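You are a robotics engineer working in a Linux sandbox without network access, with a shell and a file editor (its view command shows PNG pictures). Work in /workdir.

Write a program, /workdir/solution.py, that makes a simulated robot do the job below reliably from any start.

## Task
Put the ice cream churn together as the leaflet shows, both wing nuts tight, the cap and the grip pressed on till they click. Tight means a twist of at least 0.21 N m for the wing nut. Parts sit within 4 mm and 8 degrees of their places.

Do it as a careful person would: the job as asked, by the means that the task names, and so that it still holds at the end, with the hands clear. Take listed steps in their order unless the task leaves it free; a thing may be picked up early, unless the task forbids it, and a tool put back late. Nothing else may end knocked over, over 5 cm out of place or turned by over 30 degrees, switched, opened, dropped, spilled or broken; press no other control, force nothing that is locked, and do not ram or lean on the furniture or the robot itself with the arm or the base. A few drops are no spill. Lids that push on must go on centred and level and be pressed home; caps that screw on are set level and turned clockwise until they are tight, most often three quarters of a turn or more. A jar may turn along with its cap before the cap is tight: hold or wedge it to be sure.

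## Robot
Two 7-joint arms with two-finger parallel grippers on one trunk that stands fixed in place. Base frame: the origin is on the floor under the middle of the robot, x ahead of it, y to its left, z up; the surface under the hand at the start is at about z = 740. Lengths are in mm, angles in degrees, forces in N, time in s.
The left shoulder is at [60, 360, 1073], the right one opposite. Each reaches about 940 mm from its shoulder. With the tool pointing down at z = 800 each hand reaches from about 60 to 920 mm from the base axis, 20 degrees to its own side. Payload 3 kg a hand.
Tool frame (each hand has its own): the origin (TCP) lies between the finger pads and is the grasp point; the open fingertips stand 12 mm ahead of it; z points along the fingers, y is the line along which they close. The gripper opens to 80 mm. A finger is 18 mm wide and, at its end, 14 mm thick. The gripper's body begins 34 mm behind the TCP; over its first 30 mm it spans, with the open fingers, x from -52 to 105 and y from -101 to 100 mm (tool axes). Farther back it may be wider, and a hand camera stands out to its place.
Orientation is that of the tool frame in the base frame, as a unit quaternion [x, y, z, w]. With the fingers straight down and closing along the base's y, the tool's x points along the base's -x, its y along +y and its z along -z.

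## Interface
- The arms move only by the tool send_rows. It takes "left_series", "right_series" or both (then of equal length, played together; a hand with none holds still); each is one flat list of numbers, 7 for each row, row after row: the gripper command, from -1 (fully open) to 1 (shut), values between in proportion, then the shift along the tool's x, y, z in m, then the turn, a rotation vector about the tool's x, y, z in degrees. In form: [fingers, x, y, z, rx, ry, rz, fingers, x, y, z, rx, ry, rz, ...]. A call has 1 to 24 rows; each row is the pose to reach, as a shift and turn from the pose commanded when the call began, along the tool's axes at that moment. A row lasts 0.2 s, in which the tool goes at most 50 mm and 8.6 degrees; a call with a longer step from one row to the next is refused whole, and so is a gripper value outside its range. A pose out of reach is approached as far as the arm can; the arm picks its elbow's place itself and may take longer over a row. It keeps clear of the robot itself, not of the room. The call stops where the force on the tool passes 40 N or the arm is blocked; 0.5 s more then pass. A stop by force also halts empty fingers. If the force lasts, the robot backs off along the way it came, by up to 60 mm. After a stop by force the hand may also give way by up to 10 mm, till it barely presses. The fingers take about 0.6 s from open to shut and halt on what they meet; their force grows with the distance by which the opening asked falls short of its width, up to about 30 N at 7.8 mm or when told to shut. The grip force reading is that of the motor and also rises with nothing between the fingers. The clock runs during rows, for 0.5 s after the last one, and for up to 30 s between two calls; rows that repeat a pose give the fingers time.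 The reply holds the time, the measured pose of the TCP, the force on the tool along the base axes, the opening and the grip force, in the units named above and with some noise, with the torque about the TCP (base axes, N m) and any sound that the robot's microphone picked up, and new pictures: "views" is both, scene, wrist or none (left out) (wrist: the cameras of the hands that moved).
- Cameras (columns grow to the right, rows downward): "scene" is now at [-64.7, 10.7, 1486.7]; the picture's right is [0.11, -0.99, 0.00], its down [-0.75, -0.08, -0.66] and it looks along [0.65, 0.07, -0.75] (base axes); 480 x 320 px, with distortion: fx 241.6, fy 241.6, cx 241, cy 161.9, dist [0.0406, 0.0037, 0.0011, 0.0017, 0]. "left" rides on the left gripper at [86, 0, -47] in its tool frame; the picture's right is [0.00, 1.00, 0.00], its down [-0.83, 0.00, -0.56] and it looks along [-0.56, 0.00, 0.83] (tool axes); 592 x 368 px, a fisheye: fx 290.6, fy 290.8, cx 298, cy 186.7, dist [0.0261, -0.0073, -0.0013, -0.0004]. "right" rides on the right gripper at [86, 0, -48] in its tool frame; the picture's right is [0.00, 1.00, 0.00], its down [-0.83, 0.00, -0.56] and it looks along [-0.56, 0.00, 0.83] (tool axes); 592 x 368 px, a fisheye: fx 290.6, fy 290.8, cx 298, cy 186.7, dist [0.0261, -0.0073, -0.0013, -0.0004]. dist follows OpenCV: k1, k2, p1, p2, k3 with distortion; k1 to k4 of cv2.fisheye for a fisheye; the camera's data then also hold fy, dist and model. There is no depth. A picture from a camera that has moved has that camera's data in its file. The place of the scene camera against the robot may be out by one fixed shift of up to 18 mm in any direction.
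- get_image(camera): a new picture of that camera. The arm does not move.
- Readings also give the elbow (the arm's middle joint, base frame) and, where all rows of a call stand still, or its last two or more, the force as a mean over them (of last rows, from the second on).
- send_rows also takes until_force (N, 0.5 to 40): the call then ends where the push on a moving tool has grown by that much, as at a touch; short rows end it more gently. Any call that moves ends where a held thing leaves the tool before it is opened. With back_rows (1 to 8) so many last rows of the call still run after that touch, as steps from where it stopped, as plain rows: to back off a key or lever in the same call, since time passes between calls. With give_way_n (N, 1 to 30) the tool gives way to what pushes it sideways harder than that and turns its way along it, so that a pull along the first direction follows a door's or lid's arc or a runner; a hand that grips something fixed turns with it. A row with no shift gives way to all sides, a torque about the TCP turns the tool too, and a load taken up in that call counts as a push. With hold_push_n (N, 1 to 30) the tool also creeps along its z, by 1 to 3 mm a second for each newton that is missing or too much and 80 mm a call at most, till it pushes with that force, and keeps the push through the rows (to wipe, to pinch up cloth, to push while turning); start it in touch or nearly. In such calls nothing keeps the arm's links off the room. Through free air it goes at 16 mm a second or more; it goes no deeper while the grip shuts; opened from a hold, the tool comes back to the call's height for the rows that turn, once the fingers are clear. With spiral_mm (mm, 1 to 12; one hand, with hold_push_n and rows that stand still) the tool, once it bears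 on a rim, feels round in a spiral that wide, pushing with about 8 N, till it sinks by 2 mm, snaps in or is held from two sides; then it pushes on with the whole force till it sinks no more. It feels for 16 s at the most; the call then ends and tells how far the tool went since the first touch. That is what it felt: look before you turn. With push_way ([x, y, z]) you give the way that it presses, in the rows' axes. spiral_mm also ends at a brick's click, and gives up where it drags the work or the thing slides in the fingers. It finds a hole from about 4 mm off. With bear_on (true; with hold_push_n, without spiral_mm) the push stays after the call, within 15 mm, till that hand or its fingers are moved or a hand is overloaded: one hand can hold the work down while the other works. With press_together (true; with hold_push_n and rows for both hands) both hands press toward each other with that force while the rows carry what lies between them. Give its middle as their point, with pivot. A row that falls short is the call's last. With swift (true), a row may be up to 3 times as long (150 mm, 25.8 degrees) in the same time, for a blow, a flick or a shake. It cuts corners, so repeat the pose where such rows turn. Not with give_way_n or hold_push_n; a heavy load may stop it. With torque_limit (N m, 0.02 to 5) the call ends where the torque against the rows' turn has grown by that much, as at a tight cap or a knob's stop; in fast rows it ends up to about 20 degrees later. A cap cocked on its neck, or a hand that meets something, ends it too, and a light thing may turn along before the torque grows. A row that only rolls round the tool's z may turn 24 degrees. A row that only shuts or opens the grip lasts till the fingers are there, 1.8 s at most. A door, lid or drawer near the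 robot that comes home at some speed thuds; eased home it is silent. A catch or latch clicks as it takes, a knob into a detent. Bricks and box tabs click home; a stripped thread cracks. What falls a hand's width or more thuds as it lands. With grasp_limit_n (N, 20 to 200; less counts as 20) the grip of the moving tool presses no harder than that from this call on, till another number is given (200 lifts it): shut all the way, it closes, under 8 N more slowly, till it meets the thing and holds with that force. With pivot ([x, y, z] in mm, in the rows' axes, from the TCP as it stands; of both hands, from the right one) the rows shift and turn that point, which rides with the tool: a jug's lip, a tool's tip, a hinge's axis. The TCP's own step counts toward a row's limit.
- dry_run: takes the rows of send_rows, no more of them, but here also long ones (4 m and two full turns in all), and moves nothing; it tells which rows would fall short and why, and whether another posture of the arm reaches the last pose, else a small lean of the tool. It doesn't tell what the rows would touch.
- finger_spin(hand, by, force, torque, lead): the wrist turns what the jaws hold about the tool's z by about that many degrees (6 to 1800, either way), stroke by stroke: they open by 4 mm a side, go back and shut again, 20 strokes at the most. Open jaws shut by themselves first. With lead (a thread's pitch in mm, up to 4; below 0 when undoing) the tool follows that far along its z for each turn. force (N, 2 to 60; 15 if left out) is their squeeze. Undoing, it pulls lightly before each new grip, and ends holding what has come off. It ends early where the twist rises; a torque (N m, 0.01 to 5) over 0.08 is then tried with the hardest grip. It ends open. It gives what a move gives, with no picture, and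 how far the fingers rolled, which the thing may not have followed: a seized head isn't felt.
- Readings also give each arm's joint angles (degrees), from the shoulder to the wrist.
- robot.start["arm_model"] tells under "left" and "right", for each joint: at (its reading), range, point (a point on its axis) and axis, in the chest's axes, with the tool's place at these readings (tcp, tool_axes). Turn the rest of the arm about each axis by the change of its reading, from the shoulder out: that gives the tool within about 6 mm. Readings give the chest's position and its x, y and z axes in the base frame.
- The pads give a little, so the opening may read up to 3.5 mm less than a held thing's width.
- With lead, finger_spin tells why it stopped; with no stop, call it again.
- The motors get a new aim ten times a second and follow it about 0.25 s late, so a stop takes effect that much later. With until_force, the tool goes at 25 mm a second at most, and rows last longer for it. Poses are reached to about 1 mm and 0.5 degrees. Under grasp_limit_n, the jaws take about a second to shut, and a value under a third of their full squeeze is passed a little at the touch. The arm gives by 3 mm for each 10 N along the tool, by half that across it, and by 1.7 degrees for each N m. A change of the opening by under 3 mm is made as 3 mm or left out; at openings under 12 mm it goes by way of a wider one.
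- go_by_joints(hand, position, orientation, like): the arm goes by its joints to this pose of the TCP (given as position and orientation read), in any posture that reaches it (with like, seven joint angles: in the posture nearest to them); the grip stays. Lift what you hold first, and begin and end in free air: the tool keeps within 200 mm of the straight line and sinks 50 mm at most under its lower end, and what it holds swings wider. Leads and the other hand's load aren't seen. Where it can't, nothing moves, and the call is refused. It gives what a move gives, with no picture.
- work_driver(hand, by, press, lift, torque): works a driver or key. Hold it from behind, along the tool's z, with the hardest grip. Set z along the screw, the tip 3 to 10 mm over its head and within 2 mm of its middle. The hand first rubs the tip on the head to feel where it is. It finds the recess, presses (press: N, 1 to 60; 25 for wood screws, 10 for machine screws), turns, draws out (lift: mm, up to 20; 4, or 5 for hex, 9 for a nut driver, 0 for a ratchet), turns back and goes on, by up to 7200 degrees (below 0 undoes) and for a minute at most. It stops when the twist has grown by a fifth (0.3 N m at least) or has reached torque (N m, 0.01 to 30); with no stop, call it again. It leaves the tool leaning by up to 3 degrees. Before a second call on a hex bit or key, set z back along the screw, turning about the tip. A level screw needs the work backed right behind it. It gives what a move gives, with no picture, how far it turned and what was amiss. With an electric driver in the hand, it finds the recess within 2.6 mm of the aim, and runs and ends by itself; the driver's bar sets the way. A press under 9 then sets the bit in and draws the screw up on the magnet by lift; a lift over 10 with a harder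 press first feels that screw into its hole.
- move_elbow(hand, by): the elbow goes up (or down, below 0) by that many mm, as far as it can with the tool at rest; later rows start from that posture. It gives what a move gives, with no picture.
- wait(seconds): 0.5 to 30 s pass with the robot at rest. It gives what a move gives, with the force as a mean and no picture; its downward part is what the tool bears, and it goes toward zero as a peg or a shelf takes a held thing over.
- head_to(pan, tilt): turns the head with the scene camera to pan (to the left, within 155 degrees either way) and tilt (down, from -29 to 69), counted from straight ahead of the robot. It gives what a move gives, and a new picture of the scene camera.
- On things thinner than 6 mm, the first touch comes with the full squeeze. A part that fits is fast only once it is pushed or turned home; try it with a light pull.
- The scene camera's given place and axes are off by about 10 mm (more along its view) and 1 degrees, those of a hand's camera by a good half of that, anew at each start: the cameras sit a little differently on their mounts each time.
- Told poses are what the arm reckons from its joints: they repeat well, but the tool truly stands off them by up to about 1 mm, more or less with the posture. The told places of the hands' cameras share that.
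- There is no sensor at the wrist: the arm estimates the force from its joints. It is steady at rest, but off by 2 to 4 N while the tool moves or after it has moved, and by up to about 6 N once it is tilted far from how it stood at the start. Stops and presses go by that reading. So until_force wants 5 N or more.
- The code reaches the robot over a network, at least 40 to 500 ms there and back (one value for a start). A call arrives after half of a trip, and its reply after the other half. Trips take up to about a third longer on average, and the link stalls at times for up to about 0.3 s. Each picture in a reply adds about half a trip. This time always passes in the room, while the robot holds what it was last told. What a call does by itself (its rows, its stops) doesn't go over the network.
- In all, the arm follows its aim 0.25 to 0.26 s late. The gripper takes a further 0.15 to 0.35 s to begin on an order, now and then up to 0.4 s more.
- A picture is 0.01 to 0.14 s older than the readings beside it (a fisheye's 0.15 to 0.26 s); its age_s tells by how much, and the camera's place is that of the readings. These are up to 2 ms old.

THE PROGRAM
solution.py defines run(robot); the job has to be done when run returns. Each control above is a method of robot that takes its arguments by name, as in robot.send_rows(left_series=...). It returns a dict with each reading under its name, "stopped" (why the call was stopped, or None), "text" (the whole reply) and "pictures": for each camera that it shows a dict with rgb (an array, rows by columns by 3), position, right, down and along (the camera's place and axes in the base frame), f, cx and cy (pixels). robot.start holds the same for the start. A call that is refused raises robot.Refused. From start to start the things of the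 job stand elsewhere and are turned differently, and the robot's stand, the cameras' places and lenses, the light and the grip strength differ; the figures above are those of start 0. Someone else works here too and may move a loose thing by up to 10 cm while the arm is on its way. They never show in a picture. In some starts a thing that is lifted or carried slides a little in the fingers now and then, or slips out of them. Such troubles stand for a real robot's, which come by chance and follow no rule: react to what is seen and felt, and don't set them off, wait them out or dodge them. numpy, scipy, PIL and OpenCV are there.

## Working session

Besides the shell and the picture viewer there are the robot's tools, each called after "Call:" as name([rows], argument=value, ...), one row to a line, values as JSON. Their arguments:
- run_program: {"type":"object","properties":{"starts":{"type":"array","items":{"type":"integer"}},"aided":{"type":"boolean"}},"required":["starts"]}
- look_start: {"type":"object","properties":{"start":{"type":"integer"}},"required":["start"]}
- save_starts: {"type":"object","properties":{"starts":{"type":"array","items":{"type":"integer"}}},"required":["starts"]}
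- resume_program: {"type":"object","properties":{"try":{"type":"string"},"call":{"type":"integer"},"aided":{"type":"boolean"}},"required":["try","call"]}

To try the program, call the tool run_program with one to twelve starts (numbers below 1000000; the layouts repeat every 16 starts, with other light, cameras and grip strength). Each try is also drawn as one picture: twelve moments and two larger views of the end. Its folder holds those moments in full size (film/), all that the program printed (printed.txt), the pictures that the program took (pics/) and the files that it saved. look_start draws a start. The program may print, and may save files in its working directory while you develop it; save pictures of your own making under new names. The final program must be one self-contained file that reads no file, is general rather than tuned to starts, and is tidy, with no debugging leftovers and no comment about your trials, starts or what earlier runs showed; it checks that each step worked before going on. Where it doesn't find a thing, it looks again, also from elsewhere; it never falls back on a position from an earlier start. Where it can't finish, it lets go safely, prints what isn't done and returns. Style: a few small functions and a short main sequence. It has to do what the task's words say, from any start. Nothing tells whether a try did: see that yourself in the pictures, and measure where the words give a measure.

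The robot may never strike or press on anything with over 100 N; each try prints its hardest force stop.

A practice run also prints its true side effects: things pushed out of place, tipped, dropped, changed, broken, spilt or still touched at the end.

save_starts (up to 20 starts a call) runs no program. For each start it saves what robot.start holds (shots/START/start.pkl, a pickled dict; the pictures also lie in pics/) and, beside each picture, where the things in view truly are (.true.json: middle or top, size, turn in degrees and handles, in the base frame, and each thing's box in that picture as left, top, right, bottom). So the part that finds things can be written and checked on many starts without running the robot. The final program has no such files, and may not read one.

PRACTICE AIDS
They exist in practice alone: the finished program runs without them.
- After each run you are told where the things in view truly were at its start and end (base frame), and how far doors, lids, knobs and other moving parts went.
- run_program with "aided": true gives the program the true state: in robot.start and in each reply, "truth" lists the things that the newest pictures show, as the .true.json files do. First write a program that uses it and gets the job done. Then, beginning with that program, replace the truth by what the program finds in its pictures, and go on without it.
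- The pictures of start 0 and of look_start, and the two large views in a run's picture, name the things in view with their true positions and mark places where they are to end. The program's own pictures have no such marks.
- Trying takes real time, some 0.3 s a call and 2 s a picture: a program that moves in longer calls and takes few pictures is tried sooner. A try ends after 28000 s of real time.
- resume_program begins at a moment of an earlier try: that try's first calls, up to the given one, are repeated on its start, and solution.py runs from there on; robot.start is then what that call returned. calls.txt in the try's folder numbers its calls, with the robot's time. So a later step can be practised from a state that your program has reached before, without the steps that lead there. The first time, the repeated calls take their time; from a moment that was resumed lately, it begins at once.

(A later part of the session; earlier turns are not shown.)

```bash
cd /workdir/dev; cat src/j_job.py src/k_fasten.py src/k_room.py src/l_main.py
```

```text
# ---------------------------------------------------------------- bringing a part to its seat

SEEN = 0.35


def measure_churn(bench, views, stud=None):
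    """Measures the tub as this hand sees it from here; it may have been turned along about a stud."""
    frame = [bench.tub, bench.yoke] if bench.yoke.fitted else [bench.tub]
    group, others, T = Group([(part.shape, part.pose) for part in frame]), bench.others(*frame), settled(bench.tub.pose)
    if stud is not None:
        T = match_edges(group, [about(stud, pose(yaw=-angle)) @ T for angle in range(-4, 31, 2)], views, 4, steps=4)[0]
    best = snap(group, T, views, [2, 2, 1, 0, 0, 1], others)
    if best[1] < 0.42:
        starts = [T, match_colour(TUB, [T], views, 120, 20)[0]]
        turned = match_edges(group, [start @ pose(yaw=yaw) for start in starts for yaw in range(-60, 61, 4)], views[-1:], 24)
        best = max([best] + [snap(group, T, views, [3, 3, 1, 0, 0, 3], others) for T in turned[:4]], key=lambda item: item[1])
    if best[1] < 0.33:
        raise Failed("the churn is not where it was")
    bench.move_churn(best[0])
    bench.move_churn(fit(TUB, bench.tub.pose, views, [0.7, 0.7, 0.5, 0, 0, 0.7], bench.others(bench.tub), FINE)[0])


def measure_fitted(bench, part, views, doubt):
    """Measures a part on the churn, from all round its place. It keeps its pose if too little of it shows."""
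    starts = [(part.pose, FINE)] + [(pose(x, y) @ part.pose, FINE[2:]) for x, y in [(0, 0), *disc(2, count=6)]]
    fits = [fit(part.shape, T, views, doubt, bench.others(part), reaches) for T, reaches in starts]
    T, agreed = max(fits, key=lambda item: item[1] - 0.02 * apart(item[0], part.pose))
    if agreed > 0.3:
        part.pose = T


def swung(bench, part, views):
    """The best match for the crank or its grip, which go round freely."""
    turned = [about(bench.crank.pose[:3, 3], pose(yaw=yaw)) @ part.pose for yaw in range(-40, 41, 2)]
    return match_edges(part.shape, turned, views, 1.5, bench.others(part), 2)[0]


def sight(bench, hand, host, seat, heights):
    """Lowers the held part by stages over its seat on a host, and measures both on the way. Returns the seat's pose."""
    views = []
    for above in heights:
        T = carry_pose(hand, host.pose @ seat @ pose(z=above))
        if not views or apart(hand.pose, T) > 8:
            travel(bench, hand, T)
        else:
            hand.move(T, until_force=10)
        views.append(check_load(bench, hand))
        measure_churn(bench, views)
        if host is bench.crank:
            host.pose = swung(bench, host, views)
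    if host is not bench.tub:
        measure_fitted(bench, host, views, [0.7, 0.7, 0, 0, 0, 2])
    return host.pose @ seat


def height(hand, seat):
    """How far the held part is above its seat."""
    return (inverse(seat) @ hand.load.pose)[2, 3]


def steer(hand, seat, mouth):
    """Lowers the held part to the height where it enters, by short steps that each bring it nearer to the axis."""
    for count, above in enumerate(np.linspace(height(hand, seat), mouth, 5)[1:], 1):
        if descend(hand, seat, above, share=1 / count):
            return


def push(hand, force, **options):
    """Presses straight down, with the fingers as they are."""
    hand.send([hand.pose] * 4, hold_push_n=force, push_way=(-hand.pose[2, :3]).tolist(), **options)


def slide_on(bench, hand, seat, rest=1.5):
    """Lowers the held part to within rest of its seat, feeling for the way in at a rim. Returns whether it got there."""
    for feel in ({}, {}, {"spiral_mm": 2.5}, {"spiral_mm": 2.5}):
        descend(hand, seat, -1.5, 1.5, share=0)
        if height(hand, seat) > rest:
            push(hand, 7, **feel)
        if height(hand, seat) < rest:
            check_load(bench, hand)
            return True
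    return False


def lower_dasher(bench, hand, seat):
    """Lowers the dasher into the middle of the can. Returns whether it got there."""
    before = hand.grasp
    descend(hand, seat, 97, share=0)
    check_load(bench, hand)
    if np.linalg.norm(turn_of(inverse(before) @ hand.grasp)) > 1.5 or descend(hand, seat, 14, 3, 8, share=0):
        return False
    view = check_load(bench, hand)
    measure_churn(bench, [view])
    measure_fitted(bench, bench.can, [view], [1, 1, 0, 0, 0, 0])
    seat = pose(*(bench.can.pose - seat)[:2, 3]) @ seat
    steer(hand, seat, 3)
    return slide_on(bench, hand, seat)


def lower_lid(bench, hand, seat):
    """Slides the lid down the shaft as far as the gripper can follow, and centres it over the can."""
    if not slide_on(bench, hand, seat @ pose(z=24)):
        return False
    steer(hand, pose(*(bench.can.pose - seat)[:2, 3]) @ seat, 11)
    return True


def lower_crank(bench, hand, seat):
    """Slides the crank onto the square, and turns it, with the dasher, till it lies along the yoke."""
    if not slide_on(bench, hand, seat):
        return False
    motion = about(seat[:3, 3], pose(yaw=wrap(yaw_of(bench.tub.pose) - yaw_of(hand.load.pose))))
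    hand.move(motion @ hand.pose, angle=2)
    bench.dasher.pose = motion @ bench.dasher.pose
    return True


def set_on_bead(bench, hand, seat):
    """Lowers the cap or the grip till it stands on the bead that it has to be pressed over."""
    return slide_on(bench, hand, seat, 4.5)


def follow_grip(bench, views):
    """Finds how far the crank has gone round with the grip on it."""
    grip, crank = bench.grip, bench.crank
    T, agreed = snap(GRIP, swung(bench, grip, views), views, [1, 1, 3, 2, 2, 0], bench.others(grip))
    if agreed > SEEN:
        grip.pose = T
        crank.pose = about(crank.pose[:3, 3], pose(yaw=bearing((T - crank.pose)[:3, 3]) - yaw_of(crank.pose))) @ crank.pose


def askew(bench):
    """The angle by which the crank is off its place along the yoke."""
    return abs(bearing((inverse(bench.tub.pose) @ bench.crank.pose)[:3, 0]))


def inspect(bench, hand, part):
    """Measures a part on the churn from two sides. Returns whether it is there."""
    views, way = [hand.look()], hand.chain.sign * np.sign(-45 - hand.chain.twist(hand.pose))
    aside = about(part.pose[:3, 3], pose(yaw=55 * way)) @ hand.pose
    if posture(hand, aside, bench.obstacles()) > 8:
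        travel(bench, hand, aside)
        views.append(hand.look())
    measure_churn(bench, views)
    if part is bench.grip:
        follow_grip(bench, views)
    part.pose, agreed = snap(part.shape, part.pose, views, [1, 1, 3, 2, 2, 4], bench.others(part))
    if bench.dasher.fitted:
        measure_fitted(bench, bench.dasher, views, [1, 1, 0, 0, 0, 3])
    if bench.crank.fitted and part is not bench.grip:
        measure_fitted(bench, bench.crank, views, [0.7, 0.7, 0.7, 1.5, 1.5, 3])
    return agreed > SEEN


# ---------------------------------------------------------------- fastening

TIGHT = 0.33


def spin(hand, centre, angle, step=22.5, **options):
    """Turns the tool clockwise about a vertical axis. Returns why it stopped, or None."""
    count = max(math.ceil(abs(angle) / step), 1)
    return hand.send([about(centre, pose(yaw=-angle * (k + 1) / count)) @ hand.pose for k in range(count)], **options)


def wound(hand):
    """How far clockwise the wrist stands from the middle of its turn."""
    return -hand.chain.sign * (hand.chain.twist(hand.pose) + 45)


def start_nut(bench, hand, seat):
    """Sets a nut on its stud and gives it its first turn. Returns whether the stud has entered it."""
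    descend(hand, seat, 0, 0.6, share=0)
    spin(hand, seat[:3, 3], max(105 - wound(hand), 20), 15, hold_push_n=5)
    return slide_on(bench, hand, seat, 8.5)


def measure_nut(bench, nut, view):
    """Measures a nut on its stud. Returns whether it is there."""
    measure_churn(bench, [view], nut.pose[:3, 3])
    x, y, _ = apply(bench.tub.pose, [math.copysign(STUD, (inverse(bench.tub.pose) @ nut.pose)[0, 3]), 0, 0])
    turned = [pose(x, y, nut.pose[2, 3] + dz, yaw) for yaw in range(0, 180, 8) for dz in (-2, 0, 2)]
    T = match_edges(NUT, turned, [view], 1.6, bench.others(nut), 2)[0]
    T, agreed = fit(NUT, T, [view], [0.4, 0.4, 1, 0, 0, 5], bench.others(nut), FINE)
    if agreed > SEEN:
        nut.pose = T
    return agreed > SEEN


def regrip(bench, hand, nut, offset):
    """Winds the open fingers back, measures the nut, and shuts them on it at an angle to its wings."""
    hand.open(46)
    for angle in (-75, -30, -60):
        spin(hand, hand.pose[:3, 3], angle - wound(hand))
        if measure_nut(bench, nut, hand.look()):
            break
    else:
        nut.lose()
        raise Failed("the wing nut is not on its stud")
    yaw = yaw_pitch(hand.pose)[0]
    yaw += wrap(yaw_of(nut.pose) + offset - yaw + 30, 180) - 30
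    hand.follow([tool_at(*nut.pose[:2, 3], nut.pose[2, 3] + 20, yaw)])
    hand.shut()


def run_down(hand, nut, idle, **options):
    """One stroke with a nut held by its wing tips, which slip once it is down. Returns whether they did."""
    for count in range(math.ceil((100 - wound(hand)) / 90), 0, -1):
        before = hand.pose
        stopped = spin(hand, nut.pose[:3, 3], (106 - wound(hand)) / count, torque_limit=0.35, **options)
        nut.pose = raised(nut.pose, -abs(turn_of(inverse(before) @ hand.pose)[2]) / 360)
        if stopped or hand.width < 29:
            return True
        idle.append(hand.torque[2])
    return False


def tighten(hand, nut, idle):
    """One stroke by short steps with a nut held by its hub. Returns whether it is tight."""
    twists = [0.0] * 9
    for _ in range(math.ceil((105 - wound(hand)) / 4)):
        spin(hand, nut.pose[:3, 3], 4, 2)
        twists.append(hand.torque[2] - np.mean(idle))
        if np.mean(twists[-3:]) > TIGHT or np.mean(twists[-9:]) > 0.8 * TIGHT:
            return True
    return False


def screw_down(bench, nut):
    """Turns a nut down its stud till it is tight."""
    hand, T = handiest(bench, [tool_at(*apply(nut.pose, 20 * UP), yaw) for yaw in ANY_YAW])
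    if np.linalg.norm((hand.pose - T)[:3, 3]) > 8:
        hand.jaws = 46
        travel(bench, hand, T)
    idle, down = [0.0], False
    for _ in range(24):
        regrip(bench, hand, nut, -20 if down else 90)
        gap = nut.pose[2, 3] - bench.yoke.pose[2, 3] - 12
        if not down:
            down = run_down(hand, nut, idle, **({"hold_push_n": 5} if gap > 4.5 else {})) and gap < 2
        elif tighten(hand, nut, idle):
            hand.open(46)
            measure_nut(bench, nut, hand.look())
            hand.move(raised(hand.pose, 40))
            return
    raise Failed("the wing nut did not get tight")


def touch(bench, poses, width):
    """Lowers the fingertips till they meet what lies under the handiest of these poses. Returns the hand."""
    hand, T = handiest(bench, poses)
    hand.jaws = width
    travel(bench, hand, raised(T, 20))
    hand.move(raised(T, -4), step=1.5, until_force=6)
    return hand


def press_cap(bench, cap, clicks=1):
    """Presses on the cap with the shut fingertips, harder and harder, till that many clicks hold."""
    hand = touch(bench, [tool_at(*apply(cap.pose, 29 * UP), yaw) for yaw in ANY_YAW], 0)
    for _ in range(18):
        if bench.clicks() < clicks and hand.force[2] < 38:
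            hand.move(raised(hand.pose, -1.5), step=0.75)
    hand.move(raised(hand.pose, 30))
    if bench.clicks() < clicks:
        raise Failed("the cap did not click")


def press_grip(bench, grip):
    """Presses the grip on with one fingertip. The other holds the cap down, which the crank would lever off."""
    out = level(bench.crank.pose)[:3, 0]
    pivot, axis = apply(bench.cap.pose, 17 * UP) - 3 * out, np.cross(out, UP)
    hand = touch(bench, [tool_at(*pivot, bearing(out) - 90 * side, 0, 11.5 * side) @ pose(0, 37.5 * side, -12) for side in (1, -1)], 47)
    for _ in range(26):
        if bench.clicks() < 2 and np.linalg.norm(hand.force) < 31:
            hand.move(pose(*-2 * UP - 0.2 * out) @ hand.pose, step=1)
        elif bench.clicks() < 2 and np.linalg.norm(hand.force) < 39:
            hand.move(about(pivot, turn(-0.8 * axis)) @ hand.pose, angle=0.4)
    hand.move(raised(hand.pose, 30))
    if bench.clicks() < 2:
        press_cap(bench, bench.cap, bench.clicks() + 1)
    if bench.clicks() < 2:
        raise Failed(f"the {grip.name} did not click")
    true_crank(bench, hand)


def true_crank(bench, hand):
    """Turns the crank back along the yoke if it has strayed, by closing the fingers loosely round its grip."""
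    for _ in range(2):
        if not inspect(bench, hand, bench.grip) or askew(bench) < 2.5:
            return
        middle, along = apply(bench.tub.pose, [CRANK_PIN + 1, 0, 196]), yaw_of(bench.tub.pose)
        hand, T = handiest(bench, [tool_at(*middle, along + yaw) for yaw in (0, 180)])
        hand.jaws = WIDE
        travel(bench, hand, raised(T, 40))
        if not hand.move(T, until_force=8):
            hand.open(27)
        let_go(hand, 60)


def shake_lid(bench, hand):
    """Moves the dasher round the can's middle, so that a lid that rests on the rim drops in."""
    x, y, z = apply(bench.dasher.pose, 155 * UP)
    yaw = yaw_pitch(hand.pose)[0]
    yaw += wrap(yaw_of(bench.dasher.pose) - yaw, 90)
    hand.jaws = 24
    travel(bench, hand, tool_at(x, y, z + 25, yaw))
    hand.move(tool_at(x, y, z, yaw), until_force=8)
    hand.shut()
    middle = tool_at(*bench.can.pose[:2, 3], z, yaw)
    hand.send([pose(*1.8 * heading(angle) + 2 * UP) @ middle for angle in range(0, 540, 30)] + [raised(middle, 2), middle])
    let_go(hand, 60)


# ---------------------------------------------------------------- making room

def drags(bench):
    """The places that the churn can be dragged to with both studs in easy reach, the nearest first."""
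    home, points = bench.tub.pose, bench.obstacles(*bench.churn())
    shoulders = [hand.chain.shoulder[:2] for hand in bench.hands]
    cells = GRID[::8, ::8][cv2.erode(bench.top.astype(np.uint8), np.ones((41, 41)))[::8, ::8] > 0]

    def room(T):
        return cdist(apply(T, TUB.bulk[::5]), points).min()

    for T in sorted((pose(x, y, TABLE, yaw_of(home)) for x, y, _ in cells), key=lambda T: apart(T, home)):
        studs = apply(T, [[STUD, 0, 0], [-STUD, 0, 0]])
        if 30 < apart(T, home) < 260 and T[0, 3] > 450 and cdist(studs[:, :2], shoulders).min(1).max() < 730:
            if all(room(home + share * (T - home)) > min(room(home), 25) for share in (0.2, 0.4, 0.6, 0.8, 1)):
                yield T


def roomier_place(bench, part, ignored, wanted):
    """The transfer for the shortest drag of the churn after which a part can be taken with that little risk, or None."""
    home, planner = bench.tub.pose, Planner(bench, bench.tub)
    for T in drags(bench):
        bench.move_churn(T)
        risk = Planner(bench, part, ignored).least_risk()
        bench.move_churn(home)
        transfer = risk < wanted and next(planner.transfers(home, lambda *grasp: iter([T]), 60, 4.0), None)
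        if transfer:
            return transfer
    return None


def drag_churn(bench, transfer):
    """Drags the churn by a bracket. It goes a little too far and back, so that it stands flat when it is let go."""
    hand = transfer.hand
    hand.jaws = opening(transfer.hold.width)
    travel(bench, hand, backed(bench.tub.pose @ transfer.tool, 60))
    measure_churn(bench, [hand.look()])
    if not hand.move(bench.tub.pose @ transfer.tool, until_force=8):
        hand.shut()
        shift = (transfer.goal - bench.tub.pose)[:3, 3] * [1, 1, 0]
        hand.follow([pose(*shift * (1 + past / np.linalg.norm(shift))) @ hand.pose for past in (8, 0)], step=5)
        bench.move_churn(settled(hand.pose @ inverse(transfer.tool)))
    hand.open()
    hand.move(raised(hand.pose, 60))
    measure_churn(bench, [hand.look()])


def make_room(bench, part):
    """Moves the churn or a loose part if it keeps the hands from this part. Returns whether it tried that."""
    loose = [other for other in bench.parts if other not in (part, *bench.churn()) and other.pose is not None]

    def risk(*ignored):
        return Planner(bench, part, ignored).least_risk()

    wanted = max(risk(*loose, *bench.churn()) + 30, FAIR)
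    if risk() <= wanted:
        return False
    if risk(*loose) > wanted:
        transfer = roomier_place(bench, part, loose, wanted)
        if transfer:
            drag_churn(bench, transfer)
            return True
    near = [other for other in loose if apart(other.pose, part.pose) < 150 + other.shape.radius]
    for other in sorted(near, key=lambda other: (risk(other), apart(other.pose, part.pose))):
        transfer = risk(*near) < risk() - 30 and next(Planner(bench, other).aside(on_table(other)), None)
        if transfer:
            if take(bench, other, transfer):
                set_down(bench, transfer.hand, transfer.goal)
            return True
    return False


# ---------------------------------------------------------------- the job

Step = collections.namedtuple("Step", "part host x z yaws looks mouth lower fasten", defaults=[None])


def leaflet(bench):
    """The steps in their order.

    A part sits at x and z on its host, turned by one of the yaws. It is looked at from the heights in looks over that
    seat and enters at mouth; lower takes it on from there, and fasten makes it fast.
    """
    b = bench
    return [Step(b.can, b.tub, 0, 14, ANY_YAW, (170, 90, 22), 12, slide_on),
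            Step(b.dasher, b.can, 0, 4, range(0, 360, 90), (166, 136, 112), 102, lower_dasher),
            Step(b.lid, b.dasher, 0, 95, ANY_YAW, (135, 105, 80), 67, lower_lid),
            Step(b.yoke, b.tub, 0, 139.7, (0, 180), (100, 60, 35), 25, slide_on),
            Step(b.nuts[0], b.tub, STUD, 151.7, ANY_YAW, (70, 40, 22), 13.5, start_nut, screw_down),
            Step(b.nuts[1], b.tub, -STUD, 151.7, ANY_YAW, (70, 40, 22), 13.5, start_nut, screw_down),
            Step(b.bush, b.dasher, 0, 121.7, ANY_YAW, (105, 75, 52), 40, slide_on),
            Step(b.crank, b.dasher, 0, 141.7, (0,), (85, 55, 32), 19, lower_crank),
            Step(b.cap, b.dasher, 0, 159.7, ANY_YAW, (70, 40, 19), 9, set_on_bead, press_cap),
            Step(b.grip, b.crank, CRANK_PIN, 8, ANY_YAW, (95, 65, 41), 31, set_on_bead, press_grip)]


def seat_of(step):
    return step.host.pose @ pose(step.x, 0, step.z)


def fetch(bench, step):
    """Gets a part into a hand, held so that it can go onto its seat. Returns that transfer."""
    part = step.part
    for _ in range(14):
        if make_room(bench, part):
            continue
        seats = [level(seat_of(step) @ pose(0, 0, 10 * (part is bench.lid), yaw)) for yaw in step.yaws]
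        transfer, last = Planner(bench, part).next_move(seats, step.looks[0])
        if transfer is None:
            break
        if take(bench, part, transfer):
            if last:
                return transfer
            set_down(bench, transfer.hand, transfer.goal)
    part.lose()
    raise Failed(f"the {part.name} could not be taken")


def seated(bench, hand, step):
    """Looks whether a part sits in its place, and notes what it sees."""
    part = step.part
    part.fitted = True
    if not (measure_nut(bench, part, hand.look()) if part.shape is NUT else inspect(bench, hand, part)):
        part.lose()
    elif part.shape is not NUT:
        part.pose, seat = part.shape.aligned(part.pose, bench.tub.pose), seat_of(step)
        off = inverse(seat) @ part.pose
        part.fitted = (np.linalg.norm(off[:2, 3]) < 3.5 and -3.5 < off[2, 3] < (4.5 if step.fasten else 2.5)
                       and lean(off) < (7 if step.fasten else 4) and (part is not bench.crank or askew(bench) < 20))
        if part.fitted and part is not bench.crank:
            part.pose = seat if part is bench.yoke else pose(*part.pose[:2, 3], seat[2, 3], yaw_of(part.pose))
    return part.fitted


def place(bench, step):
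    """Fetches a part, lowers it onto its seat, lets go and looks whether it sits there."""
    part, host, transfer = step.part, step.host, fetch(bench, step)
    hand, seat = transfer.hand, pose(step.x, 0, step.z, yaw_of(transfer.goal) - yaw_of(host.pose))
    for _ in range(3):
        at = sight(bench, hand, host, seat, step.looks)
        steer(hand, at, step.mouth)
        if step.lower(bench, hand, at):
            break
        hand.move(raised(hand.pose, step.looks[0] - height(hand, at)), step=10)
    else:
        raise Failed(f"the {part.name} did not go on")
    part.fitted = True
    let_go(hand, 0 if part.shape is NUT else 60)
    if part.shape is NUT:
        return
    part.pose = host.pose @ seat
    if not seated(bench, hand, step) and part is bench.lid and part.pose is not None:
        shake_lid(bench, hand)
        seated(bench, hand, step)
    if not part.fitted:
        raise Failed(f"the {part.name} does not sit in its place")


def look_for(bench, step):
    """Finds a part that has fallen: on its seat, or else on the table."""
    x, y, z = seat_of(step)[:3, 3]
    hand = min(bench.hands, key=lambda hand: abs(hand.chain.shoulder[1] - y))
    hand.jaws = WIDE
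    look_from(bench, hand, x, y, max(z + 110, 975), bearing([x, y, 0] - hand.chain.shoulder), 0)
    step.part.pose = raised(seat_of(step), 9 * (step.part.shape is NUT))
    if not seated(bench, hand, step):
        stood = step.part.pose
        try:
            find(bench, [step.part])
        except Failed:
            step.part.pose = stood
            raise


def free_hands(bench):
    for hand in bench.hands:
        if hand.load:
            put_aside(bench, hand)


def install(bench, step):
    """Puts a part in its place and makes it fast. After a mishap it takes stock and tries again."""
    patience = 30
    while True:
        try:
            free_hands(bench)
            if step.part.pose is None:
                look_for(bench, step)
            if not step.part.fitted:
                place(bench, step)
            if step.fasten:
                step.fasten(bench, step.part)
            return
        except Failed as mishap:
            patience -= 1 if isinstance(mishap, Slipped) else 5
            if patience <= 0:
                raise


def withdraw(bench):
    """Puts down what the hands hold, and takes them clear."""
    for hand in bench.hands:
        with contextlib.suppress(Failed):
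            free_hands(bench)
        with contextlib.suppress(Failed):
            let_go(hand, 0)
            park(bench, hand)


def run(robot):
    bench = Bench(robot)
    steps = leaflet(bench)
    try:
        survey(bench)
        while steps:
            install(bench, steps[0])
            steps.pop(0)
    except Failed as trouble:
        print(f"Stopped: {trouble}. Not done:", ", ".join(step.part.name for step in steps))
    withdraw(bench)
```

```bash
cd /workdir/dev; cat ed.py; cat z_log.py; cat z_tr.py; awk 'length>120{print FILENAME":"FNR": "length}' src/*.py; grep -n "item\[" src/*.py | cut -c1-170; grep -n "rest_fit\|fit_patch\|locate(" *.py | cut -c1-150
```

```text
def edit(p,*pairs):
    p='/workdir/dev/'+p; s=open(p).read()
    for a,b in zip(pairs[::2],pairs[1::2]):
        assert s.count(a)==1,(s.count(a),a); s=s.replace(a,b)
    open(p,'w').write(s)


# ---- DEV ONLY
import pickle, time as _time, sys as _sys, functools, traceback
np.set_printoptions(precision=1, suppress=True, linewidth=200)
_LOG = open('log.txt', 'w'); _NV = [0]; _T0 = _time.time(); _B = []; _CALLS = [0]; _LAST = [None]; _HP = []
def _fmt(x):
    if isinstance(x, (float, np.floating)): return '%.2f' % x
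    if isinstance(x, np.ndarray) and x.shape == (4, 4): return '<%.1f %.1f %.1f y%.1f l%.1f>' % (*x[:3, 3], bearing(x[:3, 0]), lean(x))
    if isinstance(x, Part): return x.name
    if isinstance(x, Hand): return x.side
    if isinstance(x, Transfer): return 'Tr(%s yp%s w%.0f goal%s)' % (x.hand.side, np.round(yaw_pitch(x.goal @ x.tool)), x.hold.width, _fmt(x.goal)) + ' c%.0f' % x.cost
    if isinstance(x, tuple): return '(' + ' '.join(map(_fmt, x)) + ')'
    return str(x)
def log(*a):
    t = max([h.reply['time_s'] for h in _B[0].hands]) if _B else 0
    print('%.0f #%d v%d' % (t, _CALLS[0], _NV[0] - 1), *map(_fmt, a), file=_LOG, flush=True)
class _Proxy:
    def __init__(s, robot): s._r = robot; s.start = robot.start; s.Refused = robot.Refused
    def __getattr__(s, n):
        f = getattr(s._r, n)
        def g(**k):
            if _CALLS[0] > 2200 or _time.time() - _T0 > 5000: raise RuntimeError('watchdog')
            r = f(**k); _CALLS[0] += 1; _LAST[0] = r
            extra = [l for l in r['text'].split('\n') if l and not l.startswith(('left_', 'right_', 'time_s', 'chest', 'head ', 'pictures', 'views', 'left joints allow', 'right joints allow', 'stopped in', 'hardest press', 'stops so far'))]
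            hp = [l for l in r['text'].split('\n') if l.startswith(('hardest press', 'stops so far'))]
            if hp and hp != _HP: _HP[:] = hp; log('   PRESS', _sys._getframe(3).f_code.co_name, '|'.join(hp)[:200])
            if r.get('stopped') or extra:
                side = 'left' if 'left_series' in k or k.get('hand') == 'left' else 'right'
                log('   >', n, (r.get('stopped') or '').split(';')[0][8:110], '|'.join(extra)[:300], 'F', np.array(r.get(side + '_contact_force', 0)), 'z', r.get(side + '_position', [0] * 3)[2])
            return r
        return g
def _state(b): return dict(clicks=[h.clicks for h in b.hands], fell=[p.fell for p in b.parts], parts=[(p.pose, p.fitted) for p in b.parts], mount=[h.mount for h in b.hands], tint=[h.table_tint for h in b.hands])
_look = Hand.look
def _look2(self):
    v = _look(self); pic = dict(self.reply['pictures'][self.side]); pic['rgb'] = cv2.imencode('.png', pic['rgb'])[1]
    d = dict(pic=pic, pose=self.pose, width=self.width, side=self.side, t=self.reply['time_s'], by=_sys._getframe(1).f_code.co_name,
             load=_B[0].parts.index(self.load) if self.load else None, state=_state(_B[0]), truth=self.reply.get('truth'))
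    v.number = _NV[0]; _NV[0] += 1
    pickle.dump(d, open('v%03d.pkl' % v.number, 'wb'))
    return v
Hand.look = _look2
_binit = Bench.__init__
def _binit2(self, robot): _binit(self, _Proxy(robot)); _B[:] = [self]
Bench.__init__ = _binit2
def checkpoint(b, name):
    pickle.dump(dict(_state(b), top=b.top, walls=b.walls, fingers=[h.jaws for h in b.hands], calls=_CALLS[0], at=[h.pose for h in b.hands],
                     loads=[(b.parts.index(h.load), h.grasp) if h.load else None for h in b.hands]), open(f'cp_{name}.pkl', 'wb'))
    log('CHECKPOINT', name, 'real %.0f' % (_time.time() - _T0))
def restore(robot, path):
    b = Bench(robot); c = pickle.load(open('/workdir/runs/' + path + '.pkl', 'rb'))
    for p, (T, f) in zip(b.parts, c['parts']): p.pose, p.fitted = T, f
    for h, m, t, f, l in zip(b.hands, c['mount'], c['tint'], c['fingers'], c['loads']):
        h.mount, h.table_tint, h.jaws = m, t, f
        if l: h.hold(b.parts[l[0]], l[1])
    assert all(np.linalg.norm(h.pose - T) < 1.5 for h, T in zip(b.hands, c['at'])), 'replay diverged'
    for h, n in zip(b.hands, c.get('clicks', [int(b.cap.fitted), 0])): h.clicks = n
    b.top, b.walls, _CALLS[0] = c['top'], c['walls'], c['calls']
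    return b
def trace(name, show=lambda a, k, r: ()):
    f = globals()[name]
    @functools.wraps(f)
    def g(*a, **k):
        try: r = f(*a, **k)
        except Failed as e: log(name, 'FAILED', e); raise
        log(name, *[x for x in a if isinstance(x, (Part, Hand))], '->', r, *show(a, k, r)); return r
    globals()[name] = g
def _g(h): return np.r_[h.grasp[:3, 3], turn_of(h.grasp @ turn([0, 180, 0]))].round(2).tolist() if h.load else None
for _n, _s in dict(roomier_place=None, find_again=lambda a, k, r: (a[1].pose,), approach=lambda a, k, r: (a[1].pose,), take=lambda a, k, r: ('w', a[2].hand.width),
                   measure_load=lambda a, k, r: (_g(a[0]),), set_down=None, find=None).items():
    if _n in globals(): trace(_n, *([_s] if _s else []))
def _off(a, k, r): return ('off %.2f %.2f %.1f' % tuple((a[0].load.pose - a[1])[:3, 3]), a[0].force) if a[0].load else ()
trace('sight', lambda a, k, r: ('tub', a[0].tub.pose)); trace('steer', _off); trace('slide_on', lambda a, k, r: _off(a[1:], k, r)); trace('lower_dasher'); trace('lower_lid', lambda a, k, r: _off(a[1:], k, r))
trace('inspect', lambda a, k, r: (a[2].pose, 'tub', a[0].tub.pose, *([a[0].dasher.pose] if a[0].dasher.fitted else []), *([a[0].crank.pose] if a[0].crank.fitted else []))); trace('seated'); trace('shake_lid')
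trace('regrip', lambda a, k, r: (a[2].pose, 'w', a[1].width, 'tub', a[0].tub.pose)); trace('run_down', lambda a, k, r: (a[0].width,)); trace('tighten', lambda a, k, r: ('idle', np.mean(a[2]), np.std(a[2]), 'Mz', _TW[:], a[0].width))
trace('place'); trace('true_crank', lambda a, k, r: (askew(a[0]),)); trace('drag_churn', lambda a, k, r: (a[0].tub.pose,)); trace('put_aside'); trace('look_for', lambda a, k, r: (a[1].part.pose,)); trace('press_cap'); trace('press_grip'); trace('screw_down', lambda a, k, r: (a[1].pose,)); trace('touch', lambda a, k, r: (r.pose,))
_TW = []; _spin = spin
def spin(h, c, a, step=22.5, **k):
    r = _spin(h, c, a, step, **k)
    if a == 4: _TW.append(int(round(100 * h.torque[2])))
    else: _TW.clear()
    return r
_send = Hand.send
def _send2(h, *a, **k):
    r = _send(h, *a, **k)
    if _sys._getframe(3).f_code.co_name.startswith('press_'): log('  press z %.1f' % h.pose[2, 3], h.force, np.hypot(*h.torque[:2]))
    return r
Hand.send = _send2
_install = install; _survey = survey
def install(b, step): _install(b, step); checkpoint(b, step.part.name.split()[-1] + str(b.parts.index(step.part)))
def survey(b): _survey(b); checkpoint(b, 'survey')
_nm = Planner.next_move
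def _nm2(self, *a):
    try: r = _nm(self, *a)
    except Failed as e: log('plan FAILED', e); raise
    log('plan', self.part, self.part.pose, r); return r
Planner.next_move = _nm2
_mc = measure_churn
def measure_churn(b, *a):
    T = b.tub.pose; _mc(b, *a)
    if not alike(T, b.tub.pose, 6, 6): log('churn MOVED', T, b.tub.pose)
_shut = Hand.shut
def _shut2(h): _shut(h); log('shut', h.width)
Hand.shut = _shut2
_mr = make_room
def make_room(b, p):
    t = _time.time(); r = _mr(b, p)
    if r or _time.time() - t > 10: log('make_room', p, '->', r, 'real %.0f' % (_time.time() - t))
    return r
src/c_shapes.py:172: 124
src/c_shapes.py:199: 127
src/d_vision.py:90: 129
src/d_vision.py:205: 121
src/d_vision.py:216: 125
src/e_find.py:72: 128
src/e_find.py:80: 123
src/f_bench.py:37: 124
src/f_bench.py:41: 136
src/f_bench.py:73: 127
src/f_bench.py:78: 133
src/f_bench.py:85: 131
src/f_bench.py:89: 122
src/f_bench.py:143: 125
src/f_bench.py:207: 134
src/g_plan.py:129: 129
src/g_plan.py:139: 127
src/g_plan.py:143: 130
src/g_plan.py:160: 125
src/i_handle.py:15: 153
src/i_handle.py:67: 128
src/i_handle.py:137: 125
src/i_handle.py:138: 125
src/j_job.py:15: 125
src/j_job.py:16: 126
src/j_job.py:74: 121
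src/j_job.py:129: 123
src/k_fasten.py:119: 136
src/k_fasten.py:157: 123
src/k_room.py:20: 121
src/e_find.py:72:    T, agreed = max((fit(shape, T, near, [3, 3, 0.3, 0, 0, 5], others, (4, 3, 2)) for T in poses[:3]), key=lambda item: item[1])
src/e_find.py:81:        best = max(best, *matches, key=lambda item: item[0])
src/i_handle.py:15:        merit, T = max((merit, T), locate(part.shape, part.ways(), [view], around & bench.top, others), key=lambda item: item[0] + 0.04 * (item[1] is T
src/i_handle.py:69:    return snap(shape, max(fits, key=lambda item: item[1])[0], [view], [3, 2, 3, 5, 6, 5], others, tool)
src/j_job.py:16:        best = max([best] + [snap(group, T, views, [3, 3, 1, 0, 0, 3], others) for T in turned[:4]], key=lambda item: item[1])
src/j_job.py:27:    T, agreed = max(fits, key=lambda item: item[1] - 0.02 * apart(item[0], part.pose))
t_b.py:13:near=best_views(views,T[:3,3],20,b.others(b.bush)); print(rest_fit(BUSH,T,near,b.others(b.bush))[0])
t_d2.py:6:    m,T=fit_patch(DASHER,rest,p,views,b.others(b.dasher)); print(p,m,T is not None and T[:3,3])
t_find.py:11:        S=shape_of(n); m,T=locate(S,{'nut':[100,0],'grip':[90,0]}.get(n,[0]),V,top,known)
t_lc2.py:7:    m,T=locate(CAN,b.can.ways(),[V[k] for k in ks],b.top,b.others(b.can)); print(ks,'%.2f'%m,T is not None and (apply(T,CAN.middle),T[:3,2]
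t_lc3.py:8:    near=best_views(views,ps[0],CAN.radius,oth); print([k for k in ks if V[k] in near],rest_fit(CAN,T,near,oth)[0],colour_share(CAN,T,near,
t_lc3.py:9:    print([round(fit_patch(CAN,rest,p,views,oth)[0],2) for p in ps])
```

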